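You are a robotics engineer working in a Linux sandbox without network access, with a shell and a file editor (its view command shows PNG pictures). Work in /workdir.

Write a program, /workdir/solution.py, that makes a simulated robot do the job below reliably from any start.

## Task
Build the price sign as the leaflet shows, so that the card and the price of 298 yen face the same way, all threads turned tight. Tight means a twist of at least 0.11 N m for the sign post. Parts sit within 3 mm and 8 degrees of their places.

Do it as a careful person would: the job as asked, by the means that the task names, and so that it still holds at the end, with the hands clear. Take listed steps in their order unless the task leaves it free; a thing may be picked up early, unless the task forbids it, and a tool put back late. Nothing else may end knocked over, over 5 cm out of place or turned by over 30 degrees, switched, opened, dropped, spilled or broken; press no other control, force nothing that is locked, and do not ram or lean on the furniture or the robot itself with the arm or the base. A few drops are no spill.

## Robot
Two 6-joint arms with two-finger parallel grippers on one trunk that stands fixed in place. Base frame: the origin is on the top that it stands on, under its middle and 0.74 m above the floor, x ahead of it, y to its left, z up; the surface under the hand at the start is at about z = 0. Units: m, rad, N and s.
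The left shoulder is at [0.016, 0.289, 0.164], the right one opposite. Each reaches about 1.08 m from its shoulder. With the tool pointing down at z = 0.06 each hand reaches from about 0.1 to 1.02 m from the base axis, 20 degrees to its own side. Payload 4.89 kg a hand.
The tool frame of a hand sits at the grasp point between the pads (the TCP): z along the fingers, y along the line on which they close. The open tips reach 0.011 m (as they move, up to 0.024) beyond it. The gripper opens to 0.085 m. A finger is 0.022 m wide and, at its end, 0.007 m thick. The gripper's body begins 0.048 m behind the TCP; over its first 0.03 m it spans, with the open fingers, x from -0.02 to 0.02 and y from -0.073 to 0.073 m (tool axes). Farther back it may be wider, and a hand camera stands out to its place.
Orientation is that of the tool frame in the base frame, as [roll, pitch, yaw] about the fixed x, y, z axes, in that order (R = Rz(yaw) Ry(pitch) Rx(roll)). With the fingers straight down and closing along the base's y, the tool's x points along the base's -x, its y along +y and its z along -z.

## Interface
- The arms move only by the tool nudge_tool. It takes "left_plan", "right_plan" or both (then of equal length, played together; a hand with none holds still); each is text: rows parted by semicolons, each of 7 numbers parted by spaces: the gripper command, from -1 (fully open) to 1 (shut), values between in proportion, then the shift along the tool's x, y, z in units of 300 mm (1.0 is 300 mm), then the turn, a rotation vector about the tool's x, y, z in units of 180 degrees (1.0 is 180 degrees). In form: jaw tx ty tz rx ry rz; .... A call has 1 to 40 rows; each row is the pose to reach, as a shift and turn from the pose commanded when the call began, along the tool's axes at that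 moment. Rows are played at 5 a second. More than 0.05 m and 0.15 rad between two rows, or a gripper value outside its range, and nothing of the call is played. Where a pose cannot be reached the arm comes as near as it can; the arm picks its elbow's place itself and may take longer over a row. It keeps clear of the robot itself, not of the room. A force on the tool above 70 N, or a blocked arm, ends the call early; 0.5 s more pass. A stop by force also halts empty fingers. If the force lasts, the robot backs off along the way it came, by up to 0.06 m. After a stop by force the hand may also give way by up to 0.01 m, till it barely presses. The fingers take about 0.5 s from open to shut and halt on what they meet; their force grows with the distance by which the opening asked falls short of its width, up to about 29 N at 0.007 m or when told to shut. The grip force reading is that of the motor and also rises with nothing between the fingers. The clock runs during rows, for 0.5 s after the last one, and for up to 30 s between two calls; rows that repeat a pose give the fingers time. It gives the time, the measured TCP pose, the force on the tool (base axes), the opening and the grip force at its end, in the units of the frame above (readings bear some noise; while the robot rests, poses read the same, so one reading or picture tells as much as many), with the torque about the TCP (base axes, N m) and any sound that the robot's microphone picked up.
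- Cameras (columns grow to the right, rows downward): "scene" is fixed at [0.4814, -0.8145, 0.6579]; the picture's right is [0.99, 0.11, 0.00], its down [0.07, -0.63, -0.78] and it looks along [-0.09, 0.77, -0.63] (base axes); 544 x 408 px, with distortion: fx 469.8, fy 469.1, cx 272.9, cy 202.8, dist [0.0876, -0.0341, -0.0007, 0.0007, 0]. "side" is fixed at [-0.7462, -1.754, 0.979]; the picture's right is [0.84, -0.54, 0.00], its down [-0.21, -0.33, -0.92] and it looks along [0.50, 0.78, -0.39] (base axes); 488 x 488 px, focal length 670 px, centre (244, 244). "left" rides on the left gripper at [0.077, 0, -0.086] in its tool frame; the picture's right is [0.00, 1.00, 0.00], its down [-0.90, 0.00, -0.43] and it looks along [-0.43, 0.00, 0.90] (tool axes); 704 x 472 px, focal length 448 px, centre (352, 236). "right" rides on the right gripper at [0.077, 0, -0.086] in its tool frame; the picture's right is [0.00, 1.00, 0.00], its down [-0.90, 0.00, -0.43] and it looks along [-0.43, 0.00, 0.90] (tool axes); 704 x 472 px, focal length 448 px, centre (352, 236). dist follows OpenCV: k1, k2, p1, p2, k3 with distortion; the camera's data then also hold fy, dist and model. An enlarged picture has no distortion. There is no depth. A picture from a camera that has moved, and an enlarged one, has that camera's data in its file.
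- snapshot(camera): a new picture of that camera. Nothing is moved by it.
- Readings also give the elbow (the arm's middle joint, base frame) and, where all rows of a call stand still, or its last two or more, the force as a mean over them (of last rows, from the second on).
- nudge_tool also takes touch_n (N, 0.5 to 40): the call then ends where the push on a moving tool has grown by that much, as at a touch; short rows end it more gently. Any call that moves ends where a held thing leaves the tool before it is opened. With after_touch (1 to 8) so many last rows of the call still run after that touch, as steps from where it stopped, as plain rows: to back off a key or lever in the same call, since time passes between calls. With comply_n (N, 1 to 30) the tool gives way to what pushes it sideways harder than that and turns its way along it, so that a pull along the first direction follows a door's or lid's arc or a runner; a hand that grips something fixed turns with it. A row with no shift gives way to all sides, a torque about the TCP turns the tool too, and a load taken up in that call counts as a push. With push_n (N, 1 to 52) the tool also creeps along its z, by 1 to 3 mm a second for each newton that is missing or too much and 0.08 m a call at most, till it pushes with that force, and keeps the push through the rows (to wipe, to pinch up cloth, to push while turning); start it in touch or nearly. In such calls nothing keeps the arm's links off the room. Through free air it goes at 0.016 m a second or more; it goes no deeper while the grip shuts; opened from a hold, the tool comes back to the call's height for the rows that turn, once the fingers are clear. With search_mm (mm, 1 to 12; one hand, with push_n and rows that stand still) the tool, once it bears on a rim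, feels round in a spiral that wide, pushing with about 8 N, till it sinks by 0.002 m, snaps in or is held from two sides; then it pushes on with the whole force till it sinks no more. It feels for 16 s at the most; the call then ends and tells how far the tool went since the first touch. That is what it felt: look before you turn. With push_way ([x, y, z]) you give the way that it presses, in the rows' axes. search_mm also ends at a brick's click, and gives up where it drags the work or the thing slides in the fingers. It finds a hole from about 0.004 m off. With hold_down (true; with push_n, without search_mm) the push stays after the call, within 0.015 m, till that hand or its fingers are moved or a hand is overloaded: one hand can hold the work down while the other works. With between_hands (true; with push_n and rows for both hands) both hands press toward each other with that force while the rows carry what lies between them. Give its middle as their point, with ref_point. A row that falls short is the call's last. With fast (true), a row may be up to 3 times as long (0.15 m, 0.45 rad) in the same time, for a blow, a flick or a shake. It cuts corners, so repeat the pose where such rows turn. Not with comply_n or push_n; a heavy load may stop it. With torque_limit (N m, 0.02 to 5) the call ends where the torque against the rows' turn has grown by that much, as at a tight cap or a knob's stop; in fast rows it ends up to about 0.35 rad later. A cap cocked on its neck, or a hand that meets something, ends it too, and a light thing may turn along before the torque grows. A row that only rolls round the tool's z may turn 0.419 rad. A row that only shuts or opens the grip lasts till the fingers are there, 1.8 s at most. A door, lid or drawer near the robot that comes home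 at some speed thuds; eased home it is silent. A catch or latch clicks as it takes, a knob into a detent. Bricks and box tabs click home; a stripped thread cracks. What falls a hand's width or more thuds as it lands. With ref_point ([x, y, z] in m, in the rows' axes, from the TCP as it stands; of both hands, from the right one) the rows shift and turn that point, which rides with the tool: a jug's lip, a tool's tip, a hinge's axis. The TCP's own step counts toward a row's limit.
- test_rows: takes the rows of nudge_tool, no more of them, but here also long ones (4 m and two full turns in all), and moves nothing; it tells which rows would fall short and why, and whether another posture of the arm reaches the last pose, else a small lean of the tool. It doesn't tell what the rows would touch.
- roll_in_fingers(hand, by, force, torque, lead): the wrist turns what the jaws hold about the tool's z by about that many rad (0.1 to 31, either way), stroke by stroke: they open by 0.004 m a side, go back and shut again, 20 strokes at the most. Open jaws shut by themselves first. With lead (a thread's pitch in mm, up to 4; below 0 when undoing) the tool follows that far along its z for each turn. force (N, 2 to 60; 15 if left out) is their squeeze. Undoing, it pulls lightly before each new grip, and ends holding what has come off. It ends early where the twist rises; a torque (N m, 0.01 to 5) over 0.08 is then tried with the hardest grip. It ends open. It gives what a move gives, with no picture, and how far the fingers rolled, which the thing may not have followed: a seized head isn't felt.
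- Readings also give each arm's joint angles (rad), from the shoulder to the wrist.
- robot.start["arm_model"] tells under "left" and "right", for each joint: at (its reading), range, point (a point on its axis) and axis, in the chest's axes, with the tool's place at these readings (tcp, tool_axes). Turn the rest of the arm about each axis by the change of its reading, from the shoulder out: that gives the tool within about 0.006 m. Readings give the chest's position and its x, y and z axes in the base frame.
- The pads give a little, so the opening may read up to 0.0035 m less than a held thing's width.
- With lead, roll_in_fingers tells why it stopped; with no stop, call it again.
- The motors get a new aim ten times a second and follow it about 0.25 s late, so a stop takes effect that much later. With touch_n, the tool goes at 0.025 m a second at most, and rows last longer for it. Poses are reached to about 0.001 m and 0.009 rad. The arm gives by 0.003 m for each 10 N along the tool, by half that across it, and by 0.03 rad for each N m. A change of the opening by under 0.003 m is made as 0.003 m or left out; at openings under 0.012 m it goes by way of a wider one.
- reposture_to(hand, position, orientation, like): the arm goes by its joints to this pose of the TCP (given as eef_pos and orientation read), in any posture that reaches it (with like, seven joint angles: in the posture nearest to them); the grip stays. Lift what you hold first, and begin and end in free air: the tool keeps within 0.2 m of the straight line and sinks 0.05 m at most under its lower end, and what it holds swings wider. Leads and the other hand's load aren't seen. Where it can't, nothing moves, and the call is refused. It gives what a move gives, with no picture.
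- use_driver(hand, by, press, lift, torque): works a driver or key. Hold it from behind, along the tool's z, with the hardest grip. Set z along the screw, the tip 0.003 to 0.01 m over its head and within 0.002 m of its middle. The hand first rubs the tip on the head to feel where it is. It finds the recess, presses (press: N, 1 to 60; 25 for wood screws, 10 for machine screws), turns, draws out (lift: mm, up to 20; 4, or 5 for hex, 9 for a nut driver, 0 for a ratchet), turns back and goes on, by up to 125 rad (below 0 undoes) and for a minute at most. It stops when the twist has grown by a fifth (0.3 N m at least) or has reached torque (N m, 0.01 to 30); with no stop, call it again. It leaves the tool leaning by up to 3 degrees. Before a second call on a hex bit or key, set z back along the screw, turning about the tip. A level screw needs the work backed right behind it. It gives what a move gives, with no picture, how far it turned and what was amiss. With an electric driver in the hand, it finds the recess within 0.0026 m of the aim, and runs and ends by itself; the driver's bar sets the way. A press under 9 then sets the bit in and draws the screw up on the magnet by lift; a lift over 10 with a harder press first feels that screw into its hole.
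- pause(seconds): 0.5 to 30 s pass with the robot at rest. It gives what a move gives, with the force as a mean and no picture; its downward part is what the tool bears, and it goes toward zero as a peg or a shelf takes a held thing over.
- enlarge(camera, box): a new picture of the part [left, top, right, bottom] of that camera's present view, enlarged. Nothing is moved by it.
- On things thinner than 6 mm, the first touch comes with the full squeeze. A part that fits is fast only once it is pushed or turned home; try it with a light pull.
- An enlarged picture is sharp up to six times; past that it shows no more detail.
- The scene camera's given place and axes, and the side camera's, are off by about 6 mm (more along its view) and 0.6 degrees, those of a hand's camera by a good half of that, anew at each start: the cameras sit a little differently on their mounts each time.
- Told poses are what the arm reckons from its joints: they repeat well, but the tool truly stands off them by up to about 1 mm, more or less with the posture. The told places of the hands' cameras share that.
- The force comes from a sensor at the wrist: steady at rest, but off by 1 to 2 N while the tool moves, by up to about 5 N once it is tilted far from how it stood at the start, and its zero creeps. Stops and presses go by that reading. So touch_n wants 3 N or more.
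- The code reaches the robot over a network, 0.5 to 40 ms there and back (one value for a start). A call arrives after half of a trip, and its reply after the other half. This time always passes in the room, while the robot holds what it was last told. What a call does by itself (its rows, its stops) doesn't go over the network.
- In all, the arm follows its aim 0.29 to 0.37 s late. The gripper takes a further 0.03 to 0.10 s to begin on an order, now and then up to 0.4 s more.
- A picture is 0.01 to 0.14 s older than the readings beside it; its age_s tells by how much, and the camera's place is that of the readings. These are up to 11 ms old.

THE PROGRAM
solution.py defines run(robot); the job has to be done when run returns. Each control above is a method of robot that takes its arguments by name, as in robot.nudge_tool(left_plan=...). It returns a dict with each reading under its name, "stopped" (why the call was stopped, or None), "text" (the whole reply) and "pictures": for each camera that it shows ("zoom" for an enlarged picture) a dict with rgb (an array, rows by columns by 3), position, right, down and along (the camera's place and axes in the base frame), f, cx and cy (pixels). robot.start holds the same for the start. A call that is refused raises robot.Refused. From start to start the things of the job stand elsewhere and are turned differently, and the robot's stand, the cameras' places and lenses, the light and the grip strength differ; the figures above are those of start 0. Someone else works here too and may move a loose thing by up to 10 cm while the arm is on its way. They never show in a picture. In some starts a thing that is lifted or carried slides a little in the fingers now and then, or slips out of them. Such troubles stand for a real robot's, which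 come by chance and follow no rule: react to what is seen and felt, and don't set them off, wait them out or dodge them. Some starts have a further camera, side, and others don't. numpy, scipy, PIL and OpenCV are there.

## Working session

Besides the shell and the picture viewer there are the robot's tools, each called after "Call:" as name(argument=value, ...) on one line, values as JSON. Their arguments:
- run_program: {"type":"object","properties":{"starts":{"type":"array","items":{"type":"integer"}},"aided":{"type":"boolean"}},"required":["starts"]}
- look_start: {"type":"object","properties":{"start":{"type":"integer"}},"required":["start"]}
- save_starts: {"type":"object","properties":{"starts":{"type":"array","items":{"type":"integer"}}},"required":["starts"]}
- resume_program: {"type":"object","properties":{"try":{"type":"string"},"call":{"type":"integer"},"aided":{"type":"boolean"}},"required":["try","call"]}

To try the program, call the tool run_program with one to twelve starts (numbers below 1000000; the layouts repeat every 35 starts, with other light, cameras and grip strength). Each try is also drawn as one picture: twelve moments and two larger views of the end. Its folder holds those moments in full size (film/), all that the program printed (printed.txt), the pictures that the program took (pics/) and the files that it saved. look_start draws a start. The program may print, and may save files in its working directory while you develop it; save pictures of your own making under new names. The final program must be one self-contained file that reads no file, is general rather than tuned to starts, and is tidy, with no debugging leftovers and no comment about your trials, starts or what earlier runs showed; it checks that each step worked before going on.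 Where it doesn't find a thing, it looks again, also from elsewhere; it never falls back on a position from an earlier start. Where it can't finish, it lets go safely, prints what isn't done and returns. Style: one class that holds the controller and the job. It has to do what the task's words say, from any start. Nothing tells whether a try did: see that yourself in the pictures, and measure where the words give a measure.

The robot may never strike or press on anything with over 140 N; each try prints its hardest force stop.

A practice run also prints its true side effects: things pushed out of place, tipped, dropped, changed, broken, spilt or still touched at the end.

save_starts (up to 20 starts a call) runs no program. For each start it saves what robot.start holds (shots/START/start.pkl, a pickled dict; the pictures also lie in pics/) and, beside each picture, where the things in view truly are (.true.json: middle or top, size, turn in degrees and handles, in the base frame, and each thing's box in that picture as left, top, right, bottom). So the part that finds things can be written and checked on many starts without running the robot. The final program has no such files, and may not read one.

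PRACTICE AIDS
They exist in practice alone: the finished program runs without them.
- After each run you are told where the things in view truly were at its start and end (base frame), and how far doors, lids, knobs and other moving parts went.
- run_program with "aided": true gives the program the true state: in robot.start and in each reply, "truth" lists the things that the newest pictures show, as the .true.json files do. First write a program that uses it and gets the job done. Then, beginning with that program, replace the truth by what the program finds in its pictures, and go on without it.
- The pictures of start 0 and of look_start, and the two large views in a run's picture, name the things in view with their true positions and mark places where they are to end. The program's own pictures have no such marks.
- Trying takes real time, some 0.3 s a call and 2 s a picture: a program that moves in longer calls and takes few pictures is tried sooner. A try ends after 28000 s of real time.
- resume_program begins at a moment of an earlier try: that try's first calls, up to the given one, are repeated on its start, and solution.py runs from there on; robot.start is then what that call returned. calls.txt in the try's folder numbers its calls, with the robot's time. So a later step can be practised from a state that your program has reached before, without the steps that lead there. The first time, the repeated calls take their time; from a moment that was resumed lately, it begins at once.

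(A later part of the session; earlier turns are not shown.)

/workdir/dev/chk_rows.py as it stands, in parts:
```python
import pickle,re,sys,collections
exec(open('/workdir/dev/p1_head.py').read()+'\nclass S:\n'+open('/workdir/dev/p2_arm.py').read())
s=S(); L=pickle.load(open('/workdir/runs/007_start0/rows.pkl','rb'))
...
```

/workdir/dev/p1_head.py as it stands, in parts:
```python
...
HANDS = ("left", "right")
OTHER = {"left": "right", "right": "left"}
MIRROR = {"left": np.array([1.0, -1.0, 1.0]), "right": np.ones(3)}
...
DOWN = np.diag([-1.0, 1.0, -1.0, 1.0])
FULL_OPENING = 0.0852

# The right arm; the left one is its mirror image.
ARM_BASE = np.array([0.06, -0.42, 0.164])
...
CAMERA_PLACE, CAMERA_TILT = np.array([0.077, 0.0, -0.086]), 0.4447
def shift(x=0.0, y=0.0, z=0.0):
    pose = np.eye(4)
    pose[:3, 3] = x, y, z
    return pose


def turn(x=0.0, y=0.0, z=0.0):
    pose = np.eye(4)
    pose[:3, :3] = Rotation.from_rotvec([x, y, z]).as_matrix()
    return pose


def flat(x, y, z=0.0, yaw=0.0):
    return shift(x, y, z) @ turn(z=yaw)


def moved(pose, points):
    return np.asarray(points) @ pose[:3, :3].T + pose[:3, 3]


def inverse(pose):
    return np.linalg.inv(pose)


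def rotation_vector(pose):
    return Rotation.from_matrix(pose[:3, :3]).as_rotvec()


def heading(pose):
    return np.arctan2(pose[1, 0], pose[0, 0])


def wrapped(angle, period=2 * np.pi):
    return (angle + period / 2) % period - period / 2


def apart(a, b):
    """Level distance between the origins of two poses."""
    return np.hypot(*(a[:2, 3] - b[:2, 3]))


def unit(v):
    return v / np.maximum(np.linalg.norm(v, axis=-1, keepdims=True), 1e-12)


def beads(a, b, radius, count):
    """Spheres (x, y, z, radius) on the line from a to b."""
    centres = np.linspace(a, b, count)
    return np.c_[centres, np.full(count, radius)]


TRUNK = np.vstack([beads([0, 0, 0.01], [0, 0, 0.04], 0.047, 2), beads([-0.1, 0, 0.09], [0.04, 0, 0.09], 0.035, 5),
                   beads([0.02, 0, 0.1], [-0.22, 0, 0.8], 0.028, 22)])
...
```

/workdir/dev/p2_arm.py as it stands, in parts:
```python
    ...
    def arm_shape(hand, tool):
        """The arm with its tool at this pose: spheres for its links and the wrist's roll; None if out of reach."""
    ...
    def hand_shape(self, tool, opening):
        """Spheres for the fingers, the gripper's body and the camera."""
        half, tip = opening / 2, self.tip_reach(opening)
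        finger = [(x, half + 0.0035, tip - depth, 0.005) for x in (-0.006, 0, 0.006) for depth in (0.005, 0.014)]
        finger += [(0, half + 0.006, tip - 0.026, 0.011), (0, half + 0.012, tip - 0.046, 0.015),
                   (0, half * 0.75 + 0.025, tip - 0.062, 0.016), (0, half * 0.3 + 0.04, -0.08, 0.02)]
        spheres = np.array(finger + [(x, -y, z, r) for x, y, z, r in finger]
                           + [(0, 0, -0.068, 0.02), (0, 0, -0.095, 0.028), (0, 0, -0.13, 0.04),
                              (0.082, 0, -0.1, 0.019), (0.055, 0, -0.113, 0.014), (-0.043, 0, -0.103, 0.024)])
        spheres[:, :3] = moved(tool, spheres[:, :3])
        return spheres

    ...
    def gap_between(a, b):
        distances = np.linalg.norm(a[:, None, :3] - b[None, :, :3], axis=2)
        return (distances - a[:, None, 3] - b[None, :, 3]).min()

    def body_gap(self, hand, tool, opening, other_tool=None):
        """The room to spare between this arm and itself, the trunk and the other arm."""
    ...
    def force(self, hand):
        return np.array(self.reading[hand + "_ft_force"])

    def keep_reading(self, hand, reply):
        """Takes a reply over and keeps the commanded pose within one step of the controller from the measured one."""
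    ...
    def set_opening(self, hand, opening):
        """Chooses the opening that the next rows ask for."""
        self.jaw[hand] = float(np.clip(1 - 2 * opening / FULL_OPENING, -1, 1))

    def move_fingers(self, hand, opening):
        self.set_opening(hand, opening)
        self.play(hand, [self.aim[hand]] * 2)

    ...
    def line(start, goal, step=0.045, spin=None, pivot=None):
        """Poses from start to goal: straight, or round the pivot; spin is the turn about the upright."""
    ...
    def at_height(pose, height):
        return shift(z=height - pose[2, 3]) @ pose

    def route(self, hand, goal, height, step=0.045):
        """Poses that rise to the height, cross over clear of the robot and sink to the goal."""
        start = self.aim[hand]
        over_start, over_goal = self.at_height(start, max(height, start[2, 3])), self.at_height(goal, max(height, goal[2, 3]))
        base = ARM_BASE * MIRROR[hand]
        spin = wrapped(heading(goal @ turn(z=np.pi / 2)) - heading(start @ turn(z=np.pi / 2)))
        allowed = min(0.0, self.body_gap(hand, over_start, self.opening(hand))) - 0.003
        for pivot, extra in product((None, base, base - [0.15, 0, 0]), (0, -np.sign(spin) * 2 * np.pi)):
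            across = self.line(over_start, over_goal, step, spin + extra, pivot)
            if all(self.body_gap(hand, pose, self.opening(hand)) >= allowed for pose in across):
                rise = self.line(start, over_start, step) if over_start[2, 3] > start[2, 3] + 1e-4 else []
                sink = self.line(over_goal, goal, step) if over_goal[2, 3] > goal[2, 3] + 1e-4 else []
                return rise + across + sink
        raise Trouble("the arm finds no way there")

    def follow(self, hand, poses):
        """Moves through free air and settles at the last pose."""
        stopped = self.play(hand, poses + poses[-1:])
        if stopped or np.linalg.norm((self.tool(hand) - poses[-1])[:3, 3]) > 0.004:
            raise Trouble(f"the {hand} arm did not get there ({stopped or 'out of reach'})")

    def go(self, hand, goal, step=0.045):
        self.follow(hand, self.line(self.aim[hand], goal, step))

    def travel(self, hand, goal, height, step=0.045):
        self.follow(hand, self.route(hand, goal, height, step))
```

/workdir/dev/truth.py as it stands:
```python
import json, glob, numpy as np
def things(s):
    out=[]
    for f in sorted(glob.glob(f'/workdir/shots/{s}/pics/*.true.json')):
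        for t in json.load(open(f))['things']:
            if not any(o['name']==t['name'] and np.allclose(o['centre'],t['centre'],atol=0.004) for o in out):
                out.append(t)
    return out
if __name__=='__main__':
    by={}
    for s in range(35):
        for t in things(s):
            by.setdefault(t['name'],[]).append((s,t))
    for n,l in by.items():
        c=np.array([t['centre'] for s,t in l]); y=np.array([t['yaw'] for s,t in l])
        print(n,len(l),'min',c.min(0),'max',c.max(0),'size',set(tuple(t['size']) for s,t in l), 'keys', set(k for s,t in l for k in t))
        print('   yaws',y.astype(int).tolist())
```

View /workdir/dev/m1.png

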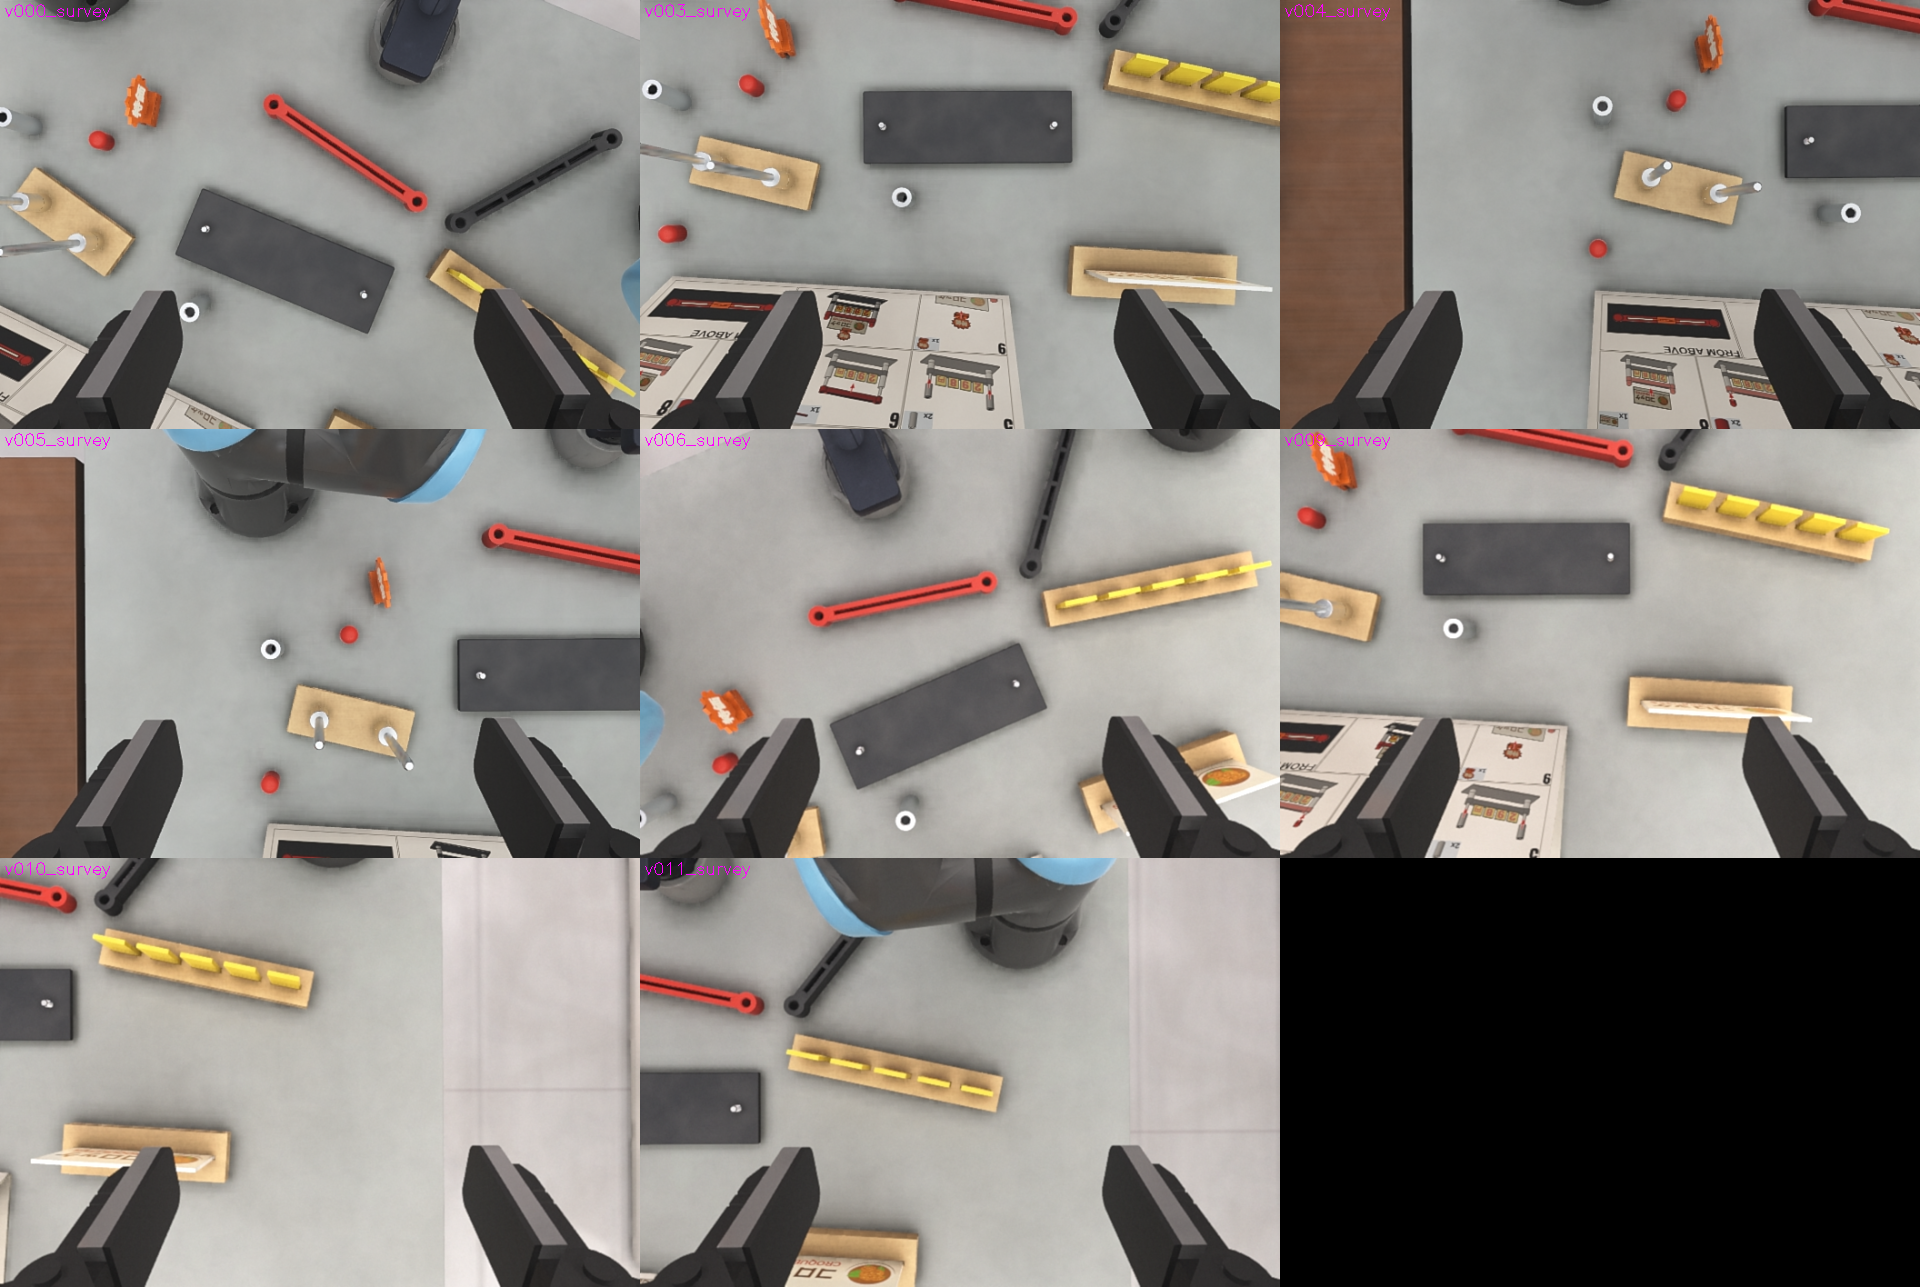

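```bash
cd /workdir && python3 - <<'EOF'
s=open('dev/p1_head.py').read()
a=s.index('TRUNK = np.vstack')
s=s[:a]+'''def box(length, width, bottom, top, x=0.0, y=0.0):
    """A solid: its middle, its half sizes and whether it is round."""
    return x, y, (bottom + top) / 2, length / 2, width / 2, (top - bottom) / 2, 0


def drum(diameter, bottom, top, x=0.0):
    return x, 0, (bottom + top) / 2, diameter / 2, diameter / 2, (top - bottom) / 2, 1


TRUNK = np.vstack([beads([0, 0, 0.01], [0, 0, 0.04], 0.047, 2), beads([-0.1, 0, 0.09], [0.04, 0, 0.09], 0.035, 5),
                   beads([0.02, 0, 0.1], [-0.22, 0, 0.8], 0.028, 22)])

'''
open('dev/p1_head.py','w').write(s)
open('dev/p1_parts.py','w').write('''STUDS = (-0.105, 0.105)
RAIL = [box(0.21, 0.016, 0, 0.022), *(drum(0.025, 0, 0.022, x) for x in STUDS)]
SHAPES = {kind: np.array(solids) for kind, solids in {
    "foot": [box(0.26, 0.09, 0, 0.01), *(drum(0.008, 0.01, 0.021, x) for x in STUDS)],
    "post": [drum(0.022, 0, 0.04), drum(0.01, 0.04, 0.151)],
    "black rail": RAIL,
    "red rail": RAIL,
    "tile": [box(0.036, 0.005, 0, 0.056)],
    "tube": [drum(0.022, 0, 0.052)],
    "cap": [drum(0.022, 0, 0.026)],
    "card": [box(0.17, 0.004, 0, 0.09)],
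    "flag": [box(0.044, 0.018, 0, 0.02), box(0.058, 0.004, 0.02, 0.065)],
    "peg block": [box(0.15, 0.06, 0, 0.012)],
    "tile rack": [box(0.26, 0.044, 0, 0.02)],
    "card rack": [box(0.2, 0.06, 0, 0.02)],
    "leaflet": [box(0.42, 0.19 - y, 0, 0.023 + y * 1.45, y=0.095 + y / 2) for y in np.arange(12) * 0.0152],
}.items()}

# How a part is taken: the height of the pinch, its width there, the opening for it, the places along it (the best
# first), and the turns after which it looks the same.
ROUND = np.arange(12) * np.pi / 6
GRIPS = {kind: Record(height=height, width=width, opening=opening, places=places, turns=turns)
         for kind, (height, width, opening, places, turns) in {
    "post": (0.119, 0.01, 0.032, (0,), ROUND),
    "black rail": (0.016, 0.016, 0.036, (0, -0.04, 0.04, -0.07, 0.07), (0, np.pi)),
    "red rail": (0.016, 0.016, 0.036, (0, -0.04, 0.04, -0.07, 0.07), (0, np.pi)),
    "tile": (0.045, 0.005, 0.022, (0,), (0,)),
    "tube": (0.038, 0.022, 0.042, (0,), ROUND),
    "cap": (0.016, 0.022, 0.042, (0,), ROUND),
    "card": (0.076, 0.004, 0.026, (0,), (0,)),
    "flag": (0.046, 0.004, 0.026, (0, -0.012, 0.012), (0, np.pi)),
}.items()}
PINCH_DEPTH = 0.012
TILTS = np.radians([0, 12, -12, 24, -24, 36, -36, 45, -45, 54, -54, 63, -63])
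PARKS = (-0.9, -1.5)


class Trouble(Exception):
    """A step did not work out."""
''')
s=open('dev/p2_arm.py').read()
a=s.index('    def route(self')
s=s[:a]+'''    def follow(self, hand, poses):
        """Moves through free air and settles at the last pose."""
        stopped = self.play(hand, poses + poses[-1:])
        if stopped or np.linalg.norm((self.tool(hand) - poses[-1])[:3, 3]) > 0.004:
            raise Trouble(f"the {hand} arm did not get there ({stopped or 'out of reach'})")

    def go(self, hand, goal, step=0.045):
        self.follow(hand, self.line(self.aim[hand], goal, step))

'''
open('dev/p2_arm.py','w').write(s)
EOF
cat > dev/p3_plan.py <<'EOF'
    # ------------------------------------------------------------------ keeping clear

    @staticmethod
    def corners(kind):
        """Points all over the outline of a part."""
        points = []
        for *middle, a, b, c, _ in SHAPES[kind]:
            spans = [np.linspace(-half, half, 2 + int(half / 0.015)) for half in (a, b, c)]
            points += [np.add(middle, point) for point in product(*spans)]
        return np.array(points)

    @staticmethod
    def distance_to(thing, points):
        """How far each point lies outside the thing."""
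        solids = SHAPES[thing.kind]
        local = np.abs(((points - thing.pose[:3, 3]) @ thing.pose[:3, :3])[:, None] - solids[:, :3])
        out = local - solids[:, 3:6]
        to_drum = np.hypot(local[..., 0], local[..., 1]) - solids[:, 3]
        out[..., :2] = np.where(solids[:, 6:] > 0, np.stack([to_drum, np.full_like(to_drum, -1)], -1), out[..., :2])
        return (np.linalg.norm(np.maximum(out, 0), axis=2) + np.minimum(out.max(2), 0)).min(1)

    def room_gap(self, spheres, but=None):
        """The least distance from the spheres to the things on the table."""
        gap = 1.0
        for thing in self.things:
            reach = np.linalg.norm(spheres[:, :3] - thing.pose[:3, 3], axis=1).min()
            if thing is not but and reach < (0.45 if thing.kind == "leaflet" else 0.25):
                spare = 0.012 if thing.kind == "leaflet" else 0.0
                gap = min(gap, (self.distance_to(thing, spheres[:, :3]) - spheres[:, 3]).min() - spare)
        return gap

    def work_gap(self, hand, tool, opening, other_tool, but):
        """The room to spare for a hand at work on a part; below 0, the pose will not do."""
        body = self.body_gap(hand, tool, opening, other_tool)
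        if body < -0.03:
            return body
        spheres = np.vstack([self.hand_shape(tool, opening), self.arm_shape(hand, tool).far])
        height = spheres[:, 2] - spheres[:, 3]
        return min(body, self.room_gap(spheres, but) - 0.003, height.min() + 0.02, height[FINGER_BEADS:].min() - 0.008)

    def travel_gaps(self, hand, tool):
        """The room around the arm and its load: to the robot, to the things, and to the table."""
        opening = max(self.opening(hand), (1 - self.jaw[hand]) / 2 * FULL_OPENING)
        body = self.body_gap(hand, tool, opening)
        if body <= -1:
            return np.full(3, -1.0)
        arm, part = self.arm_shape(hand, tool), self.held[hand]
        spheres = np.vstack([self.hand_shape(tool, opening), arm.far, arm.middle])
        if part:
            load = np.pad(moved(tool @ part.grip, self.corners(part.kind)), ((0, 0), (0, 1)))
            other = self.arm_shape(OTHER[hand], self.aim[OTHER[hand]])
            body = min(body, self.gap_between(load, np.vstack([TRUNK, arm.near, other.near])) - 0.015)
            spheres = np.vstack([spheres, load])
        return np.array([body, self.room_gap(spheres, part), (spheres[:, 2] - spheres[:, 3]).min()])

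    def way_up(self, hand, pose, height):
        """Key poses from this one to the height, outward first if the arm's own base is in the way."""
        floor = np.minimum(self.travel_gaps(hand, pose), (0, 0.015, 0)) - 0.003
        outward = unit((pose[:3, 3] - ARM_BASE * MIRROR[hand]) * [1, 1, 0])
        for distance, angle in [(0, 0), *product((0.06, 0.14), (0, 0.7, -0.7, 1.4, -1.4))]:
            aside = shift(*moved(turn(z=angle), outward * distance)) @ pose
            keys = [pose, aside, self.at_height(aside, max(height, pose[2, 3]))]
            if all((self.travel_gaps(hand, between) >= floor).all() for between in self.through(keys, 0.02)):
                return keys
        return None

    def through(self, keys, step):
        legs = [self.line(a, b, step) for a, b in zip(keys, keys[1:]) if not np.allclose(a, b, atol=1e-4)]
        return [pose for leg in legs for pose in leg]

    def route(self, hand, goal, step):
        """Poses that rise, cross over clear of the robot and the things, and sink to the goal."""
        start, base = self.aim[hand], ARM_BASE * MIRROR[hand]
        spin = wrapped(heading(goal @ turn(z=np.pi / 2)) - heading(start @ turn(z=np.pi / 2)))
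        for height in (0.15, 0.2, 0.25, 0.3, 0.35, 0.42):
            up, down = self.way_up(hand, start, height), self.way_up(hand, goal, height)
            if up is None or down is None:
                continue
            ends = np.minimum(self.travel_gaps(hand, up[-1]), self.travel_gaps(hand, down[-1]))
            floor = (min(ends[0], 0) - 0.003, 0.025, 0.11)
            for pivot, extra in product((None, base, base - [0.15, 0, 0]), (0, -np.sign(spin) * 2 * np.pi)):
                across = self.line(up[-1], down[-1], step, spin + extra, pivot)
                if all((self.travel_gaps(hand, pose) >= floor).all() for pose in across):
                    return self.through(up, step) + across + self.through(down[::-1], step)
        return None

    def travel(self, hand, goal):
        """Moves there on a clear route, by way of an upright pose ahead of the arm if there is no direct one."""
        step = 0.035 if self.held[hand] else 0.045
        poses = self.route(hand, goal, step)
        if poses is None:
            detour = self.route(hand, self.park_pose(hand, 0.3), step)
            if detour is not None:
                self.follow(hand, detour)
                poses = self.route(hand, goal, step)
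        if poses is None:
            raise Trouble(f"the {hand} arm finds no way there")
        self.follow(hand, poses)

    @staticmethod
    def park_pose(hand, bearing):
        place = (ARM_BASE * [1, 1, 0] + 0.42 * np.array([np.cos(bearing), np.sin(bearing), 1])) * MIRROR[hand]
        return flat(*place, bearing * MIRROR[hand][1]) @ DOWN

    def park(self, hand, bearing=PARKS[0]):
        if not np.allclose(self.aim[hand], self.park_pose(hand, bearing), atol=0.02):
            self.travel(hand, self.park_pose(hand, bearing))

    # ------------------------------------------------------------------ choosing grips

    @staticmethod
    def stand_off(grasp):
        """The pose from which a part is looked at and approached."""
        return shift(z=0.03) @ grasp @ shift(z=-0.085)

    def grasp_gap(self, hand, part, grasp, other_tool):
        gap = 1.0
        for pose in (grasp, shift(z=0.03) @ grasp, self.stand_off(grasp)):
            gap = min(gap, self.work_gap(hand, pose, GRIPS[part.kind].opening, other_tool, part))
            if gap < -0.03:
                break
        return gap

    def placing(self, hand, part, grip, goal, turns):
        """The turn of the goal that suits a part in this grip best, and the room to spare with it."""
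        other_tool, opening = self.park_pose(OTHER[hand], PARKS[0]), GRIPS[part.kind].width + 0.014

        def rating(angle):
            tool = goal @ turn(z=angle) @ inverse(grip)
            gap = min(self.work_gap(hand, shift(z=rise) @ tool, opening, other_tool, part) for rise in (0, 0.04, 0.12))
            roll = abs(self.arm_shape(hand, tool).roll) if gap > -0.03 else np.pi
            return min(gap, 0.012) - 0.001 * roll, angle, gap
        return max(map(rating, turns))[1:]

    def grasps(self, part):
        """The ways to take a part, the plainest first."""
        spec, ways = GRIPS[part.kind], []
        for hand, place, yaw, tilt in product(HANDS, spec.places, ROUND if spec.turns is ROUND else (0, np.pi), TILTS):
            in_part = shift(place, 0, spec.height) @ turn(z=yaw) @ turn(y=tilt) @ DOWN @ shift(z=-PINCH_DEPTH)
            tool = part.pose @ in_part
            arm = self.arm_shape(hand, tool) if tool[2, 2] < -0.4 and abs(tool[2, 1]) < 0.2 else None
            if arm is not None:
                cost = np.arccos(-tool[2, 2].clip(-1, 1)) + 12 * abs(place) + 0.04 * abs(arm.roll) + 0.1 * (hand != self.busy)
                ways.append(Record(hand=hand, grip=inverse(in_part), cost=cost, centred=place == 0))
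        return sorted(ways, key=lambda way: way.cost)

    def choose_grasp(self, part, goal):
        """A way to take the part: one that also mounts it if there is one, else one to set it down elsewhere."""
        best = None
        for way in self.grasps(part):
            if best is not None and way.cost > best.rating:
                break
            grasp, other = part.pose @ inverse(way.grip), OTHER[way.hand]
            gaps = [self.grasp_gap(way.hand, part, grasp, self.park_pose(other, bearing)) for bearing in PARKS]
            way.park = PARKS[int(gaps[1] > gaps[0] + 0.002 and gaps[0] < 0.01)]
            way.gap = max(gaps)
            if way.gap > -0.02:
                way.direct = way.centred and self.placing(way.hand, part, way.grip, goal, GRIPS[part.kind].turns)[1] > 0
                way.rating = way.cost + 0.7 * (not way.direct) + 30 * max(0.008 - way.gap, 0) + 2 * (way.gap < 0)
                if best is None or way.rating < best.rating:
                    best = way
        if best is None:
            raise Trouble(f"no hand gets at the {part.name}")
        return best

    def free_spot(self, hand, part, goal):
        """Where the held part can be stood on the table so that a better grip mounts it."""
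        other_tool, outline = self.park_pose(OTHER[hand], PARKS[0]), self.corners(part.kind)
        spots = [flat(x, y, 0, yaw) for x, y in product(np.arange(0.16, 0.53, 0.04), np.arange(-0.4, 0.5, 0.04))
                 for yaw in np.arange(4) * np.pi / 2]

        def spare(spot):
            return self.room_gap(np.pad(moved(spot, outline), ((0, 0), (0, 1))), part)

        def ease(spot):
            reach = np.hypot(*(spot[:2, 3] - (ARM_BASE * MIRROR[hand])[:2]))
            return abs(reach - 0.42) + 0.3 * apart(spot, self.aim[hand]) + 0.02 * abs(wrapped(heading(spot) - heading(goal)))
        upright = shift(z=GRIPS[part.kind].height) @ DOWN @ shift(z=-PINCH_DEPTH)
        for least in (0.05, 0.025):
            for spot in sorted(spots, key=ease):
                if (spare(spot) > least and self.grasp_gap(hand, part, spot @ inverse(part.grip), other_tool) > 0.01
                        and max(self.grasp_gap(hand, part, spot @ turn(z=yaw) @ upright, other_tool) for yaw in (0, np.pi)) > 0.012):
                    return spot
        raise Trouble(f"there is no room to set the {part.name} down")

EOF
python3 - <<'EOF'
s=open('/workdir/dev/p1_head.py').read()
if 'FINGER_BEADS' not in s:
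    s=s.replace("FULL_OPENING = 0.0852\n","FULL_OPENING = 0.0852\nFINGER_BEADS = 14\n")
open('/workdir/dev/p1_head.py','w').write(s)
s=open('/workdir/dev/p2_arm.py').read()
old=s[s.index("        finger = [(x, half + 0.0035"):s.index("        spheres[:, :3] = moved(tool, spheres[:, :3])")]
new='''        pads = [(x, half + 0.0035, tip - depth, 0.005) for x in (-0.006, 0, 0.006) for depth in (0.005, 0.014)]
        pads += [(0, half + 0.006, tip - 0.026, 0.011)]
        links = [(0, half + 0.012, tip - 0.046, 0.015), (0, half * 0.75 + 0.025, tip - 0.062, 0.016),
                 (0, half * 0.3 + 0.04, -0.08, 0.02)]
        spheres = np.array([(x, side * y, z, r) for x, y, z, r in pads + links for side in (-1, 1)]
                           + [(0, 0, -0.068, 0.022), (0, 0, -0.095, 0.03), (0, 0, -0.13, 0.04),
                              (0.082, 0, -0.1, 0.019), (0.055, 0, -0.113, 0.014), (-0.043, 0, -0.103, 0.024)])
'''
s=s.replace(old,new); open('/workdir/dev/p2_arm.py','w').write(s)
EOF
cat > dev/p5_job.py <<'EOF'
    # ------------------------------------------------------------------ taking and setting down

    def take(self, part, goal):
        """Lifts the part; tells with which hand, and whether that grip can mount it."""
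        for _ in range(4):
            way = self.choose_grasp(part, goal)
            hand, spec, planned = way.hand, GRIPS[part.kind], part.pose
            self.park(OTHER[hand], way.park)
            self.busy = hand
            self.set_opening(hand, spec.opening)
            self.travel(hand, self.stand_off(part.pose @ inverse(way.grip)))
            self.look_at_part(hand, part)
            if apart(planned, part.pose) < 0.012 and np.linalg.norm(rotation_vector(inverse(planned) @ part.pose)) < 0.15:
                break
        else:
            raise Trouble(f"the {part.name} is never where it was seen")
        grasp = part.pose @ inverse(way.grip)
        self.follow(hand, self.through([self.aim[hand], self.stand_off(grasp), shift(z=0.03) @ grasp], 0.03))
        if self.play(hand, self.line(self.aim[hand], grasp, 0.005) + [grasp], touch_n=8):
            raise Trouble(f"the fingers met something on their way to the {part.name}")
        self.move_fingers(hand, 0)
        part.grip = inverse(self.tool(hand)) @ part.pose
        part.grip[1, 3] = 0
        self.held[hand] = part
        self.check_hold(hand)
        self.go(hand, shift(z=0.03) @ grasp, 0.012)
        self.check_hold(hand)
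        return hand, way.direct

    def check_hold(self, hand):
        part = self.held[hand]
        if not -0.003 < self.opening(hand) - GRIPS[part.kind].width < 0.003:
            raise Trouble(f"the {part.name} is not between the fingers")

    def lower(self, hand, goal, force):
        """Lowers the held part till it bears on something; tells how far above the goal it then is."""
        part = self.held[hand]
        self.play(hand, self.line(self.aim[hand], shift(z=-0.012) @ goal @ inverse(part.grip), 0.005), touch_n=force)
        return (self.tool(hand) @ part.grip)[2, 3] - goal[2, 3]

    def let_go(self, hand):
        """Opens the fingers and draws back from the part."""
        part, self.held[hand] = self.held[hand], None
        part.pose = self.tool(hand) @ part.grip
        self.move_fingers(hand, GRIPS[part.kind].width + 0.014)
        self.go(hand, self.aim[hand] @ shift(z=-0.05), 0.02)

    def set_aside(self, hand, goal):
        """Stands the held part on the table, to take it anew."""
        part = self.held[hand]
        self.look_at_load(hand)
        spot = self.free_spot(hand, part, goal)
        self.travel(hand, shift(z=0.03) @ spot @ inverse(part.grip))
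        self.check_hold(hand)
        self.look_at_load(hand)
        self.go(hand, shift(z=0.008) @ spot @ inverse(part.grip), 0.02)
        self.lower(hand, spot, 4)
        self.let_go(hand)
        part.pose = spot

    def fetch(self, part, goal):
        for _ in range(3):
            hand, direct = self.take(part, goal)
            if direct:
                return hand
            self.set_aside(hand, goal)
        raise Trouble(f"no grip on the {part.name} suits its place")

    # ------------------------------------------------------------------ mounting

    def bring(self, hand, seat, entry):
        """Carries the held part to just over its seat, by sight; gives the pose at which it is home."""
        part = self.held[hand]
        angle, _ = self.placing(hand, part, part.grip, self.sign.pose @ seat, GRIPS[part.kind].turns)
        seat = seat @ turn(z=angle)
        self.travel(hand, shift(z=entry + 0.03) @ self.sign.pose @ seat @ inverse(part.grip))
        self.check_hold(hand)
        self.park(OTHER[hand])
        self.look_at_load(hand)
        self.look_at_sign(hand)
        goal = self.sign.pose @ seat
        self.go(hand, shift(z=entry + 0.005) @ goal @ inverse(part.grip), 0.015)
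        return goal

    def mount(self, part, seat, entry):
        hand = self.fetch(part, self.sign.pose @ seat)
        goal = self.bring(hand, seat, entry)
        self.seat_part(hand, part, goal)
        part.pose, part.seat = goal, inverse(self.sign.pose) @ goal

    def seat_part(self, hand, part, goal):
        self.lower(hand, goal, 6)
        if part.kind == "post":
            self.screw(hand)
        self.let_go(hand)

    def screw(self, hand):
        for _ in range(4):
            reply = self.robot.roll_in_fingers(hand=hand, by=12.0, force=20, torque=0.09, lead=1.25)
            self.keep_reading(hand, reply)
            self.aim[hand] = self.tool(hand)
            self.set_opening(hand, self.opening(hand))
            if reply["stopped"]:
                return

    def steps(self):
        yield from (("post", shift(x, 0, 0.01), 0.011) for x in STUDS)
        yield "black rail", shift(z=0.05), 0.111
        yield from ((f"tile {mark}", shift((i - 1.5) * 0.042, 0, 0.058), 0.014) for i, mark in enumerate(("2", "9", "8", "yen")))
        yield from (("tube", shift(x, 0, 0.072), 0.089) for x in STUDS)
        yield "red rail", shift(z=0.124), 0.037
        yield from (("cap", shift(x, 0, 0.146), 0.015) for x in STUDS)
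        yield "card", shift(z=0.132), 0.014
        yield "flag", shift(z=0.208), 0.014

    def build(self):
        self.survey()
        for name, seat, entry in self.steps():
            loose = [thing for thing in self.things if thing.name == name and thing.seat is None]
            if loose:
                self.mount(loose[0], seat, entry)
        for hand in HANDS:
            self.park(hand)
EOF
cat > dev/p2_init.py <<'EOF'


class SignBuilder:
    def __init__(self, robot):
        self.robot, self.reading = robot, robot.start
        self.aim = {hand: self.tool(hand) for hand in HANDS}
        self.jaw = dict.fromkeys(HANDS, -1.0)
        self.held = dict.fromkeys(HANDS)
        self.busy = "right"
        self.things, self.sign = [], None

EOF
cat > dev/x_truth.py <<'EOF'


import pickle, traceback
NAMES = {'sign foot': 'foot', 'sign post': 'post', 'black price rail': 'black rail', 'red card rail': 'red rail', 'two tile': 'tile 2', 'nine tile': 'tile 9', 'eight tile': 'tile 8', 'five tile': 'tile 5',
         'yen tile': 'tile yen', 'spacer tube': 'tube', 'red end cap': 'cap', 'croquette card': 'card', 'orange offer flag': 'flag', 'peg block': 'peg block', 'tile rack': 'tile rack', 'card rack': 'card rack', 'price sign leaflet': 'leaflet'}
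def true_thing(t):
    name = NAMES.get(t['name'])
    if name is None: return None
    pose = flat(*t['centre'][:2], t['foot_top_z'][0], np.radians(t['yaw']))
    if name == 'leaflet': pose = pose @ shift(y=-0.0965)
    return Record(name=name, kind='tile' if name.startswith('tile ') and name != 'tile rack' else name, pose=pose, seat=None, grip=None, tilt=t['tilt'])

class Aided(SignBuilder):
    def __init__(self, robot):
        super().__init__(robot); self.n = 0; self.logf = open('log.txt', 'w'); self.ncall = 0
    def log(self, *a):
        print('%.0f' % self.reading['clock'], *a, file=self.logf, flush=True)
    def camera(self, h):
        c, s = np.cos(CAMERA_TILT), np.sin(CAMERA_TILT); m = shift(*CAMERA_PLACE); m[:3, :3] = np.array([[0, 1, 0], [-c, 0, -s], [-s, 0, c]]).T
        return self.tool(h) @ m
    def pic(self, h, tag, point=None, zoom=3, box=None):
        if point is not None:
            y = moved(inverse(self.camera(h)), point); u = y[:2] / y[2] * 448.2 + [352, 236]
            half = np.array([352, 236]) / zoom; u = np.clip(u, half, [704, 472] - half); box = [*(u - half), *(u + half)]
        r = self.robot.snapshot(camera=h) if box is None else self.robot.enlarge(camera=h, box=[int(round(v)) for v in box])
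        p = dict(r['pictures'][h if box is None else 'zoom'])
        name = 'v%03d_%s' % (self.n, tag.replace(' ', '')); self.n += 1
        cv2.imwrite(name + '.png', p.pop('rgb')[:, :, ::-1])
        if h in HANDS: p.update(hand=h, tool=self.tool(h), opening=self.opening(h), aims=dict(self.aim), things=[dict(vars(t)) for t in self.things], held=self.held[h] and dict(vars(self.held[h])))
        p['truth'] = r.get('truth'); pickle.dump(p, open(name + '.pkl', 'wb'))
        return [t for t in map(true_thing, r.get('truth', [])) if t]
    def view_pose(self, x, y, z, yaw=0.0, pitch=-CAMERA_TILT):
        T = flat(0, 0, 0, yaw) @ turn(y=-pitch) @ DOWN
        return shift(*(np.array([x, y, z]) - T[:3, :3] @ CAMERA_PLACE)) @ T
    def merge(self, seen):
        for t in seen:
            if not any(o.name == t.name and apart(o.pose, t.pose) < 0.01 for o in self.things): self.things.append(t)
    def survey(self):
        for h in HANDS: self.go(h, self.at_height(self.aim[h], 0.40))
        self.park('left'); seen = [t for t in map(true_thing, self.robot.start['truth']) if t]
        for h in ('right', 'left'):
            for i, (x, y, yaw) in enumerate([(0.24, -0.02, 0.4), (0.42, -0.05, 0), (0.40, -0.40, 0), (0.27, -0.34, 0)]):
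                self.travel(h, self.view_pose(x, y * MIRROR[h][1], 0.52, yaw * MIRROR[h][1]))
                seen += self.pic(h, 'survey')
                if i == 0:
                    self.pic(h, 'fingA', box=[0, 295, 264, 472]); self.pic(h, 'fingB', box=[440, 295, 704, 472])
            self.park(h)
        self.merge(seen); self.sign = [t for t in self.things if t.name == 'foot'][0]
        tiles = {t.name: t for t in self.things if t.kind == 'tile'}
        if 'tile 5' not in tiles: self.things.append(Record(name='tile 5', kind='tile', pose=tiles['tile 8'].pose @ shift(-0.05), seat=None))
        self.log('things', [(t.name, t.pose[:2, 3].round(3).tolist(), round(np.degrees(heading(t.pose)))) for t in self.things])
    def nearest(self, seen, name, pose):
        seen = [t for t in seen if t.name == name and not (pose[2, 3] < 0.03 and name in ('post', 'tube', 'cap') and any(o.seat is not None and o.name == name and apart(o.pose, t.pose) < 0.01 for o in self.things))]
        return min(seen, key=lambda t: apart(t.pose, pose), default=None)
    def look_at_part(self, h, part):
        seen = self.pic(h, part.name + '_look') + self.pic(h, part.name + '_lookz', moved(part.pose, [0, 0, GRIPS[part.kind].height]), 2.5)
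        t = self.nearest(seen, part.name, part.pose)
        if t is None or apart(t.pose, part.pose) > 0.12: self.log('NOT SEEN', part.name); return
        if apart(t.pose, part.pose) > 0.003 or t.tilt > 3:
            self.log('MOVED', part.name, part.pose[:3, 3].round(3), '->', t.pose[:3, 3].round(3), round(np.degrees(wrapped(heading(t.pose) - heading(part.pose)))), 'tilt', t.tilt)
        part.pose = t.pose if GRIPS[part.kind].turns is not ROUND else flat(*t.pose[:3, 3], heading(part.pose))
    def look_at_load(self, h):
        part = self.held[h]; pose = self.tool(h) @ part.grip
        self.seen = self.pic(h, part.name + '_held') + self.pic(h, part.name + '_heldz', box=[176, 160, 528, 396])
        t = self.nearest(self.seen, part.name, pose)
        if t:
            d = inverse(pose)[:3, :3] @ (t.pose[:3, 3] - pose[:3, 3]) * 1000
            self.log('  held', part.name, 'off mm', d.round(1), 'tilt', t.tilt, 'SLID' if np.abs(d).max() > 2.5 or t.tilt > 2 else '')
    def look_at_sign(self, h):
        t = self.nearest(self.seen + self.pic('scene', 'scene'), 'foot', self.sign.pose)
        if t and (apart(t.pose, self.sign.pose) > 0.0015 or abs(wrapped(heading(t.pose) - heading(self.sign.pose))) > 0.02):
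            self.log('FOOT MOVED', self.sign.pose[:2, 3], t.pose[:2, 3], np.degrees(heading(t.pose))); self.sign.pose = t.pose
    def choose_grasp(self, part, goal):
        way = super().choose_grasp(part, goal)
        self.log('grasp', part.name, way.hand, 'tilt %.0f' % np.degrees(np.arccos(-way.grip[2, 2].clip(-1, 1))), 'x %.3f' % inverse(way.grip)[0, 3], 'gap %.3f' % way.gap, 'park', way.park, 'direct' if way.direct else 'ASIDE')
        return way
    def play(self, hand, poses, **options):
        stopped = super().play(hand, poses, **options)
        if stopped and 'as much as was asked' not in stopped: self.log('  STOP', stopped)
        return stopped
    def check_hold(self, h):
        self.log('  hold', self.opening(h), self.reading[h + '_grip_force']); super().check_hold(h)
    def lower(self, h, goal, force):
        left = super().lower(h, goal, force)
        self.log('  lowered', self.held[h].name, force, 'left mm %.1f' % (left * 1000), 'F', self.force(h), bool(self.reading['stopped']), {k: v for k, v in self.reading.items() if 'sound' in k or 'heard' in k})
        return left
    def seat_part(self, h, part, goal):
        self.pic(h, part.name + '_above')
        left = self.lower(h, goal, 6)
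        if part.kind == 'post': self.screw(h); self.log('  screwed', self.reading['stopped'])
        else: self.lower(h, goal, 15)
        self.pic(h, part.name + '_in'); self.let_go(h)
        seen = self.pic(h, part.name + '_after') + self.pic('scene', 'scene'); t = self.nearest(seen, part.name, goal)
        if t: self.log('  SEATED', part.name, 'in sign', (inverse(self.sign.pose) @ t.pose)[:3, 3].round(4), 'yaw', round(np.degrees(wrapped(heading(t.pose) - heading(self.sign.pose)))), 'tilt', t.tilt)

def run(robot):
    b = Aided(robot)
    try: b.build()
    except Exception: b.log(traceback.format_exc())
EOF
cat > dev/mk.sh <<'EOF'
#!/bin/bash
cd /workdir/dev; cat p1_head.py p1_parts.py p2_init.py p2_arm.py p3_plan.py p5_job.py "$@" > ../solution.py; python3 -c "import ast;ast.parse(open('/workdir/solution.py').read())"
EOF
dev/mk.sh x_truth.py
cat > dev/dry.py <<'EOF'
"""Kinematic dry run of the planner on the saved layouts."""
import sys,time,pickle,os; sys.path.insert(0,'/workdir'); sys.path.insert(0,'/workdir/dev')
from solution import *
from truth import things
FOOT=pickle.load(open('/workdir/dev/foot.pkl','rb')) if os.path.exists('/workdir/dev/foot.pkl') else {}
class Dry(SignBuilder):
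    def __init__(s,st):
        s.st=st; start=pickle.load(open(f'/workdir/shots/{st}/start.pkl','rb')); s.reading=start
        s.aim={h:SignBuilder.tool(s,h) for h in HANDS}; s.jaw=dict.fromkeys(HANDS,-1.0); s.held=dict.fromkeys(HANDS); s.busy='right'; s.things=[]; s.t=0; s.notes=[]
    def tool(s,h): return s.aim[h]
    def opening(s,h): return GRIPS[s.held[h].kind].width if s.held[h] else (1-s.jaw[h])/2*FULL_OPENING
    def play(s,h,poses,**o):
        s.t+=len(poses)*0.2+0.6; s.aim[h]=poses[-1]
    def lower(s,h,goal,f): s.aim[h]=goal@inverse(s.held[h].grip); s.t+=3; return 0
    def screw(s,h): s.t+=80
    def look_at_part(s,*a): pass
    look_at_load=look_at_sign=look_at_part
    def survey(s):
        for h in HANDS: s.aim[h]=s.park_pose(h,-0.9)
        s.things=[t for t in map(true_thing,things(s.st)) if t and t.name!='foot']
        T={t.name:t for t in s.things}
        s.sign=Record(name='foot',kind='foot',pose=FOOT.get(s.st,flat(0.33,0.03,0,-np.pi/2)),seat=None); s.things.append(s.sign)
        s.things+= [Record(name='tile 5',kind='tile',pose=T['tile 8'].pose@shift(-0.05),seat=None),Record(name='tile rack',kind='tile rack',pose=T['tile 8'].pose@shift(z=-0.006),seat=None)]
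    def choose_grasp(s,part,goal):
        w=super().choose_grasp(part,goal); tl=np.degrees(np.arccos(-w.grip[2,2].clip(-1,1)))
        if tl>1 or not w.direct or w.gap<0.003: s.notes.append('%s:%s%.0f%s%s'%(part.name,w.hand[0],tl,'' if w.direct else ' ASIDE',' gap %.3f'%w.gap if w.gap<0.003 else ''))
        return w
for st in map(int,sys.argv[1:]):
    d=Dry(st); t0=time.time()
    try: d.build(); r='ok'
    except Trouble as e: r='FAIL '+str(e)
    print(st,r,'%.0fs cpu %.0f'%(d.t,time.time()-t0),'; '.join(d.notes),flush=True)
EOF
python3 - <<'EOF'
import pickle,sys; sys.path.insert(0,'/workdir')
from solution import *
pickle.dump({0:flat(0.31,-0.04,0,-np.pi/2),4:flat(0.36,0.11,0,-np.pi/2)},open('/workdir/dev/foot.pkl','wb'))
EOF
python3 dev/dry.py 0 4
```

```text
0 ok 528s cpu 8 tube:r12; cap:r12; flag:l12
4 ok 546s cpu 7 tile 2:l0 gap 0.002; tile 8:l36 ASIDE; tile yen:l0 gap 0.001
```

Call:
run_program(starts=[0,1], aided=true)

```text
start 0: the program ran to its end; ended at 253 s after 73 calls; force stops 0; side effects: sign rail price is still touched; picture: runs/012_start0/film.png
truly, at the start (base frame, m): spacer tube middle [0.399, -0.116, 0.026], turned -67.0 degrees; red end cap middle [0.259, -0.307, 0.013], turned 79.0 degrees; spacer tube middle [0.276, -0.398, 0.026], turned -49.0 degrees; red end cap middle [0.441, -0.404, 0.013], turned 87.0 degrees; black price rail middle [0.102, 0.205, 0.011], turned -38.0 degrees; red card rail middle [0.159, -0.022, 0.011], turned -102.0 degrees; yen tile middle [0.288, 0.361, 0.034], turned -102.0 degrees; eight tile middle [0.267, 0.263, 0.034], turned -102.0 degrees; two tile middle [0.257, 0.214, 0.034], turned -102.0 degrees; nine tile middle [0.246, 0.165, 0.034], turned -102.0 degrees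; croquette card middle [0.494, 0.186, 0.051], turned -94.0 degrees; orange offer flag middle [0.199, -0.269, 0.033], turned -168.0 degrees; sign post middle [0.376, -0.266, 0.088], turned 77.0 degrees; sign post middle [0.357, -0.343, 0.088], turned 77.0 degrees; price sign leaflet middle [0.603, -0.205, 0.133], turned -94.0 degrees; card rack middle [0.495, 0.186, 0.01], turned -94.0 degrees
truly, at the end (base frame, m): spacer tube middle [0.399, -0.116, 0.026], turned -67.0 degrees; red end cap middle [0.259, -0.307, 0.013], turned 79.0 degrees; spacer tube middle [0.276, -0.398, 0.026], turned -49.0 degrees; red end cap middle [0.441, -0.404, 0.013], turned 87.0 degrees; black price rail middle [0.053, 0.268, 0.011], turned -39.0 degrees; red card rail middle [0.159, -0.022, 0.011], turned -102.0 degrees; yen tile middle [0.288, 0.361, 0.034], turned -102.0 degrees; eight tile middle [0.267, 0.263, 0.034], turned -102.0 degrees; two tile middle [0.257, 0.214, 0.034], turned -102.0 degrees; nine tile middle [0.246, 0.165, 0.034], turned -102.0 degrees; croquette card middle [0.494, 0.186, 0.051], turned -94.0 degrees; orange offer flag middle [0.199, -0.269, 0.033], turned -168.0 degrees; sign post middle [0.31, 0.065, 0.086], turned 137.0 degrees; sign post middle [0.309, -0.145, 0.086], turned 135.0 degrees; tile rack middle [0.267, 0.263, 0.01], turned -102.0 degrees; five tile middle [0.278, 0.312, 0.034], turned -102.0 degrees

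start 1: the program ran to its end; ended at 277 s after 75 calls; force stops 0; side effects: sign rail price is still touched; picture: runs/012_start1/film.png
truly, at the start (base frame, m): spacer tube middle [0.141, -0.2, 0.026], turned -151.0 degrees; red end cap middle [0.122, 0.128, 0.013], turned 9.0 degrees; spacer tube middle [0.187, 0.076, 0.026], turned -74.0 degrees; red end cap middle [0.381, -0.367, 0.013], turned -15.0 degrees; black price rail middle [0.015, 0.214, 0.011], turned 72.0 degrees; red card rail middle [0.207, -0.197, 0.011], turned -89.0 degrees; eight tile middle [0.249, 0.43, 0.034], turned -102.0 degrees; two tile middle [0.238, 0.381, 0.034], turned -102.0 degrees; nine tile middle [0.228, 0.332, 0.034], turned -102.0 degrees; croquette card middle [0.502, 0.392, 0.051], turned -92.0 degrees; orange offer flag middle [0.349, -0.306, 0.033], turned 156.0 degrees; sign post middle [0.34, -0.088, 0.088], turned 83.0 degrees; sign post middle [0.33, -0.167, 0.088], turned 83.0 degrees; price sign leaflet middle [0.531, -0.1, 0.133], turned -88.0 degrees; card rack middle [0.503, 0.392, 0.01], turned -92.0 degrees; peg block middle [0.335, -0.127, 0.012], turned -97.0 degrees
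truly, at the end (base frame, m): spacer tube middle [0.141, -0.2, 0.026], turned -151.0 degrees; red end cap middle [0.122, 0.128, 0.013], turned 9.0 degrees; spacer tube middle [0.187, 0.076, 0.026], turned -74.0 degrees; red end cap middle [0.381, -0.367, 0.013], turned -15.0 degrees; black price rail middle [0.461, -0.301, 0.395], turned 17.0 degrees; red card rail middle [0.207, -0.197, 0.011], turned -89.0 degrees; yen tile middle [0.27, 0.527, 0.034], turned -102.0 degrees; eight tile middle [0.249, 0.43, 0.034], turned -102.0 degrees; two tile middle [0.238, 0.381, 0.034], turned -102.0 degrees; nine tile middle [0.228, 0.332, 0.034], turned -102.0 degrees; croquette card middle [0.502, 0.392, 0.051], turned -92.0 degrees; orange offer flag middle [0.349, -0.306, 0.033], turned 156.0 degrees; sign post middle [0.31, 0.215, 0.086], turned 132.0 degrees; sign post middle [0.31, 0.005, 0.086], turned 102.0 degrees; price sign leaflet middle [0.531, -0.1, 0.133], turned -88.0 degrees
```

```bash
cd /workdir; for d in $(ls -d runs/* | tail -2); do echo $d; grep -v '  hold \|things' $d/log.txt | cut -c1-170; done
```

```text
runs/012_start0
38 grasp post right tilt 0 x 0.000 gap 0.031 park -0.9 direct
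55   held post off mm [-0.9 -0.1 -0.2] tilt 0 
58   lowered post 6 left mm 4.0 F [0.  0.5 1.3] True {}
132   screwed the twist at the wrist rose to the torque asked for
135   SEATED post in sign [-0.105  0.     0.01 ] yaw -133 tilt 0
135 grasp post right tilt 0 x 0.000 gap 0.092 park -0.9 direct
152   held post off mm [-0.9  1.  -0.2] tilt 0 
155   lowered post 6 left mm 3.8 F [-0.2  0.1  1.1] True {}
237   screwed the twist at the wrist rose to the torque asked for
240   SEATED post in sign [ 0.105 -0.001  0.01 ] yaw -135 tilt 0
240 grasp black rail right tilt 0 x 0.000 gap 0.025 park -1.5 direct
252 Traceback (most recent call last):
  File "solution.py", line 707, in run
    try: b.build()
         ~~~~~~~^^
  File "solution.py", line 607, in build
    self.mount(loose[0], seat, entry)
    ~~~~~~~~~~^^^^^^^^^^^^^^^^^^^^^^^
  File "solution.py", line 572, in mount
    hand = self.fetch(part, self.sign.pose @ seat)
  File "solution.py", line 549, in fetch
    hand, direct = self.take(part, goal)
                   ~~~~~~~~~^^^^^^^^^^^^
  File "solution.py", line 506, in take
    raise Trouble(f"the fingers met something on their way to the {part.name}")
<run_path>.Trouble: the fingers met something on their way to the black rail

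runs/012_start1
37 grasp post right tilt 0 x 0.000 gap 0.031 park -0.9 direct
54   held post off mm [-0.1 -0.2  0. ] tilt 0 
58   lowered post 6 left mm 3.4 F [-0.1 -0.8  0.6] True {}
142   screwed the twist at the wrist rose to the torque asked for
145   SEATED post in sign [-0.105  0.     0.01 ] yaw -138 tilt 0
145 grasp post right tilt 0 x 0.000 gap 0.105 park -0.9 direct
162   held post off mm [ 0.9 -0.3  0.2] tilt 0 
165   lowered post 6 left mm 3.6 F [-1.  -0.5  1.1] True {}
253   screwed the twist at the wrist rose to the torque asked for
256   SEATED post in sign [0.105 0.    0.01 ] yaw -168 tilt 0
256 grasp black rail right tilt 0 x -0.000 gap 0.022 park -0.9 direct
277 Traceback (most recent call last):
  File "solution.py", line 707, in run
    try: b.build()
         ~~~~~~~^^
  File "solution.py", line 607, in build
    self.mount(loose[0], seat, entry)
    ~~~~~~~~~~^^^^^^^^^^^^^^^^^^^^^^^
  File "solution.py", line 573, in mount
    goal = self.bring(hand, seat, entry)
  File "solution.py", line 562, in bring
    self.travel(hand, shift(z=entry + 0.03) @ self.sign.pose @ seat @ inverse(part.grip))
    ~~~~~~~~~~~^^^^^^^^^^^^^^^^^^^^^^^^^^^^^^^^^^^^^^^^^^^^^^^^^^^^^^^^^^^^^^^^^^^^^^^^^^
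  File "solution.py", line 395, in travel
    self.follow(hand, detour)
    ~~~~~~~~~~~^^^^^^^^^^^^^^
  File "solution.py", line 297, in follow
    raise Trouble(f"the {hand} arm did not get there ({stopped or 'out of reach'})")
<run_path>.Trouble: the right arm did not get there (out of reach)
```

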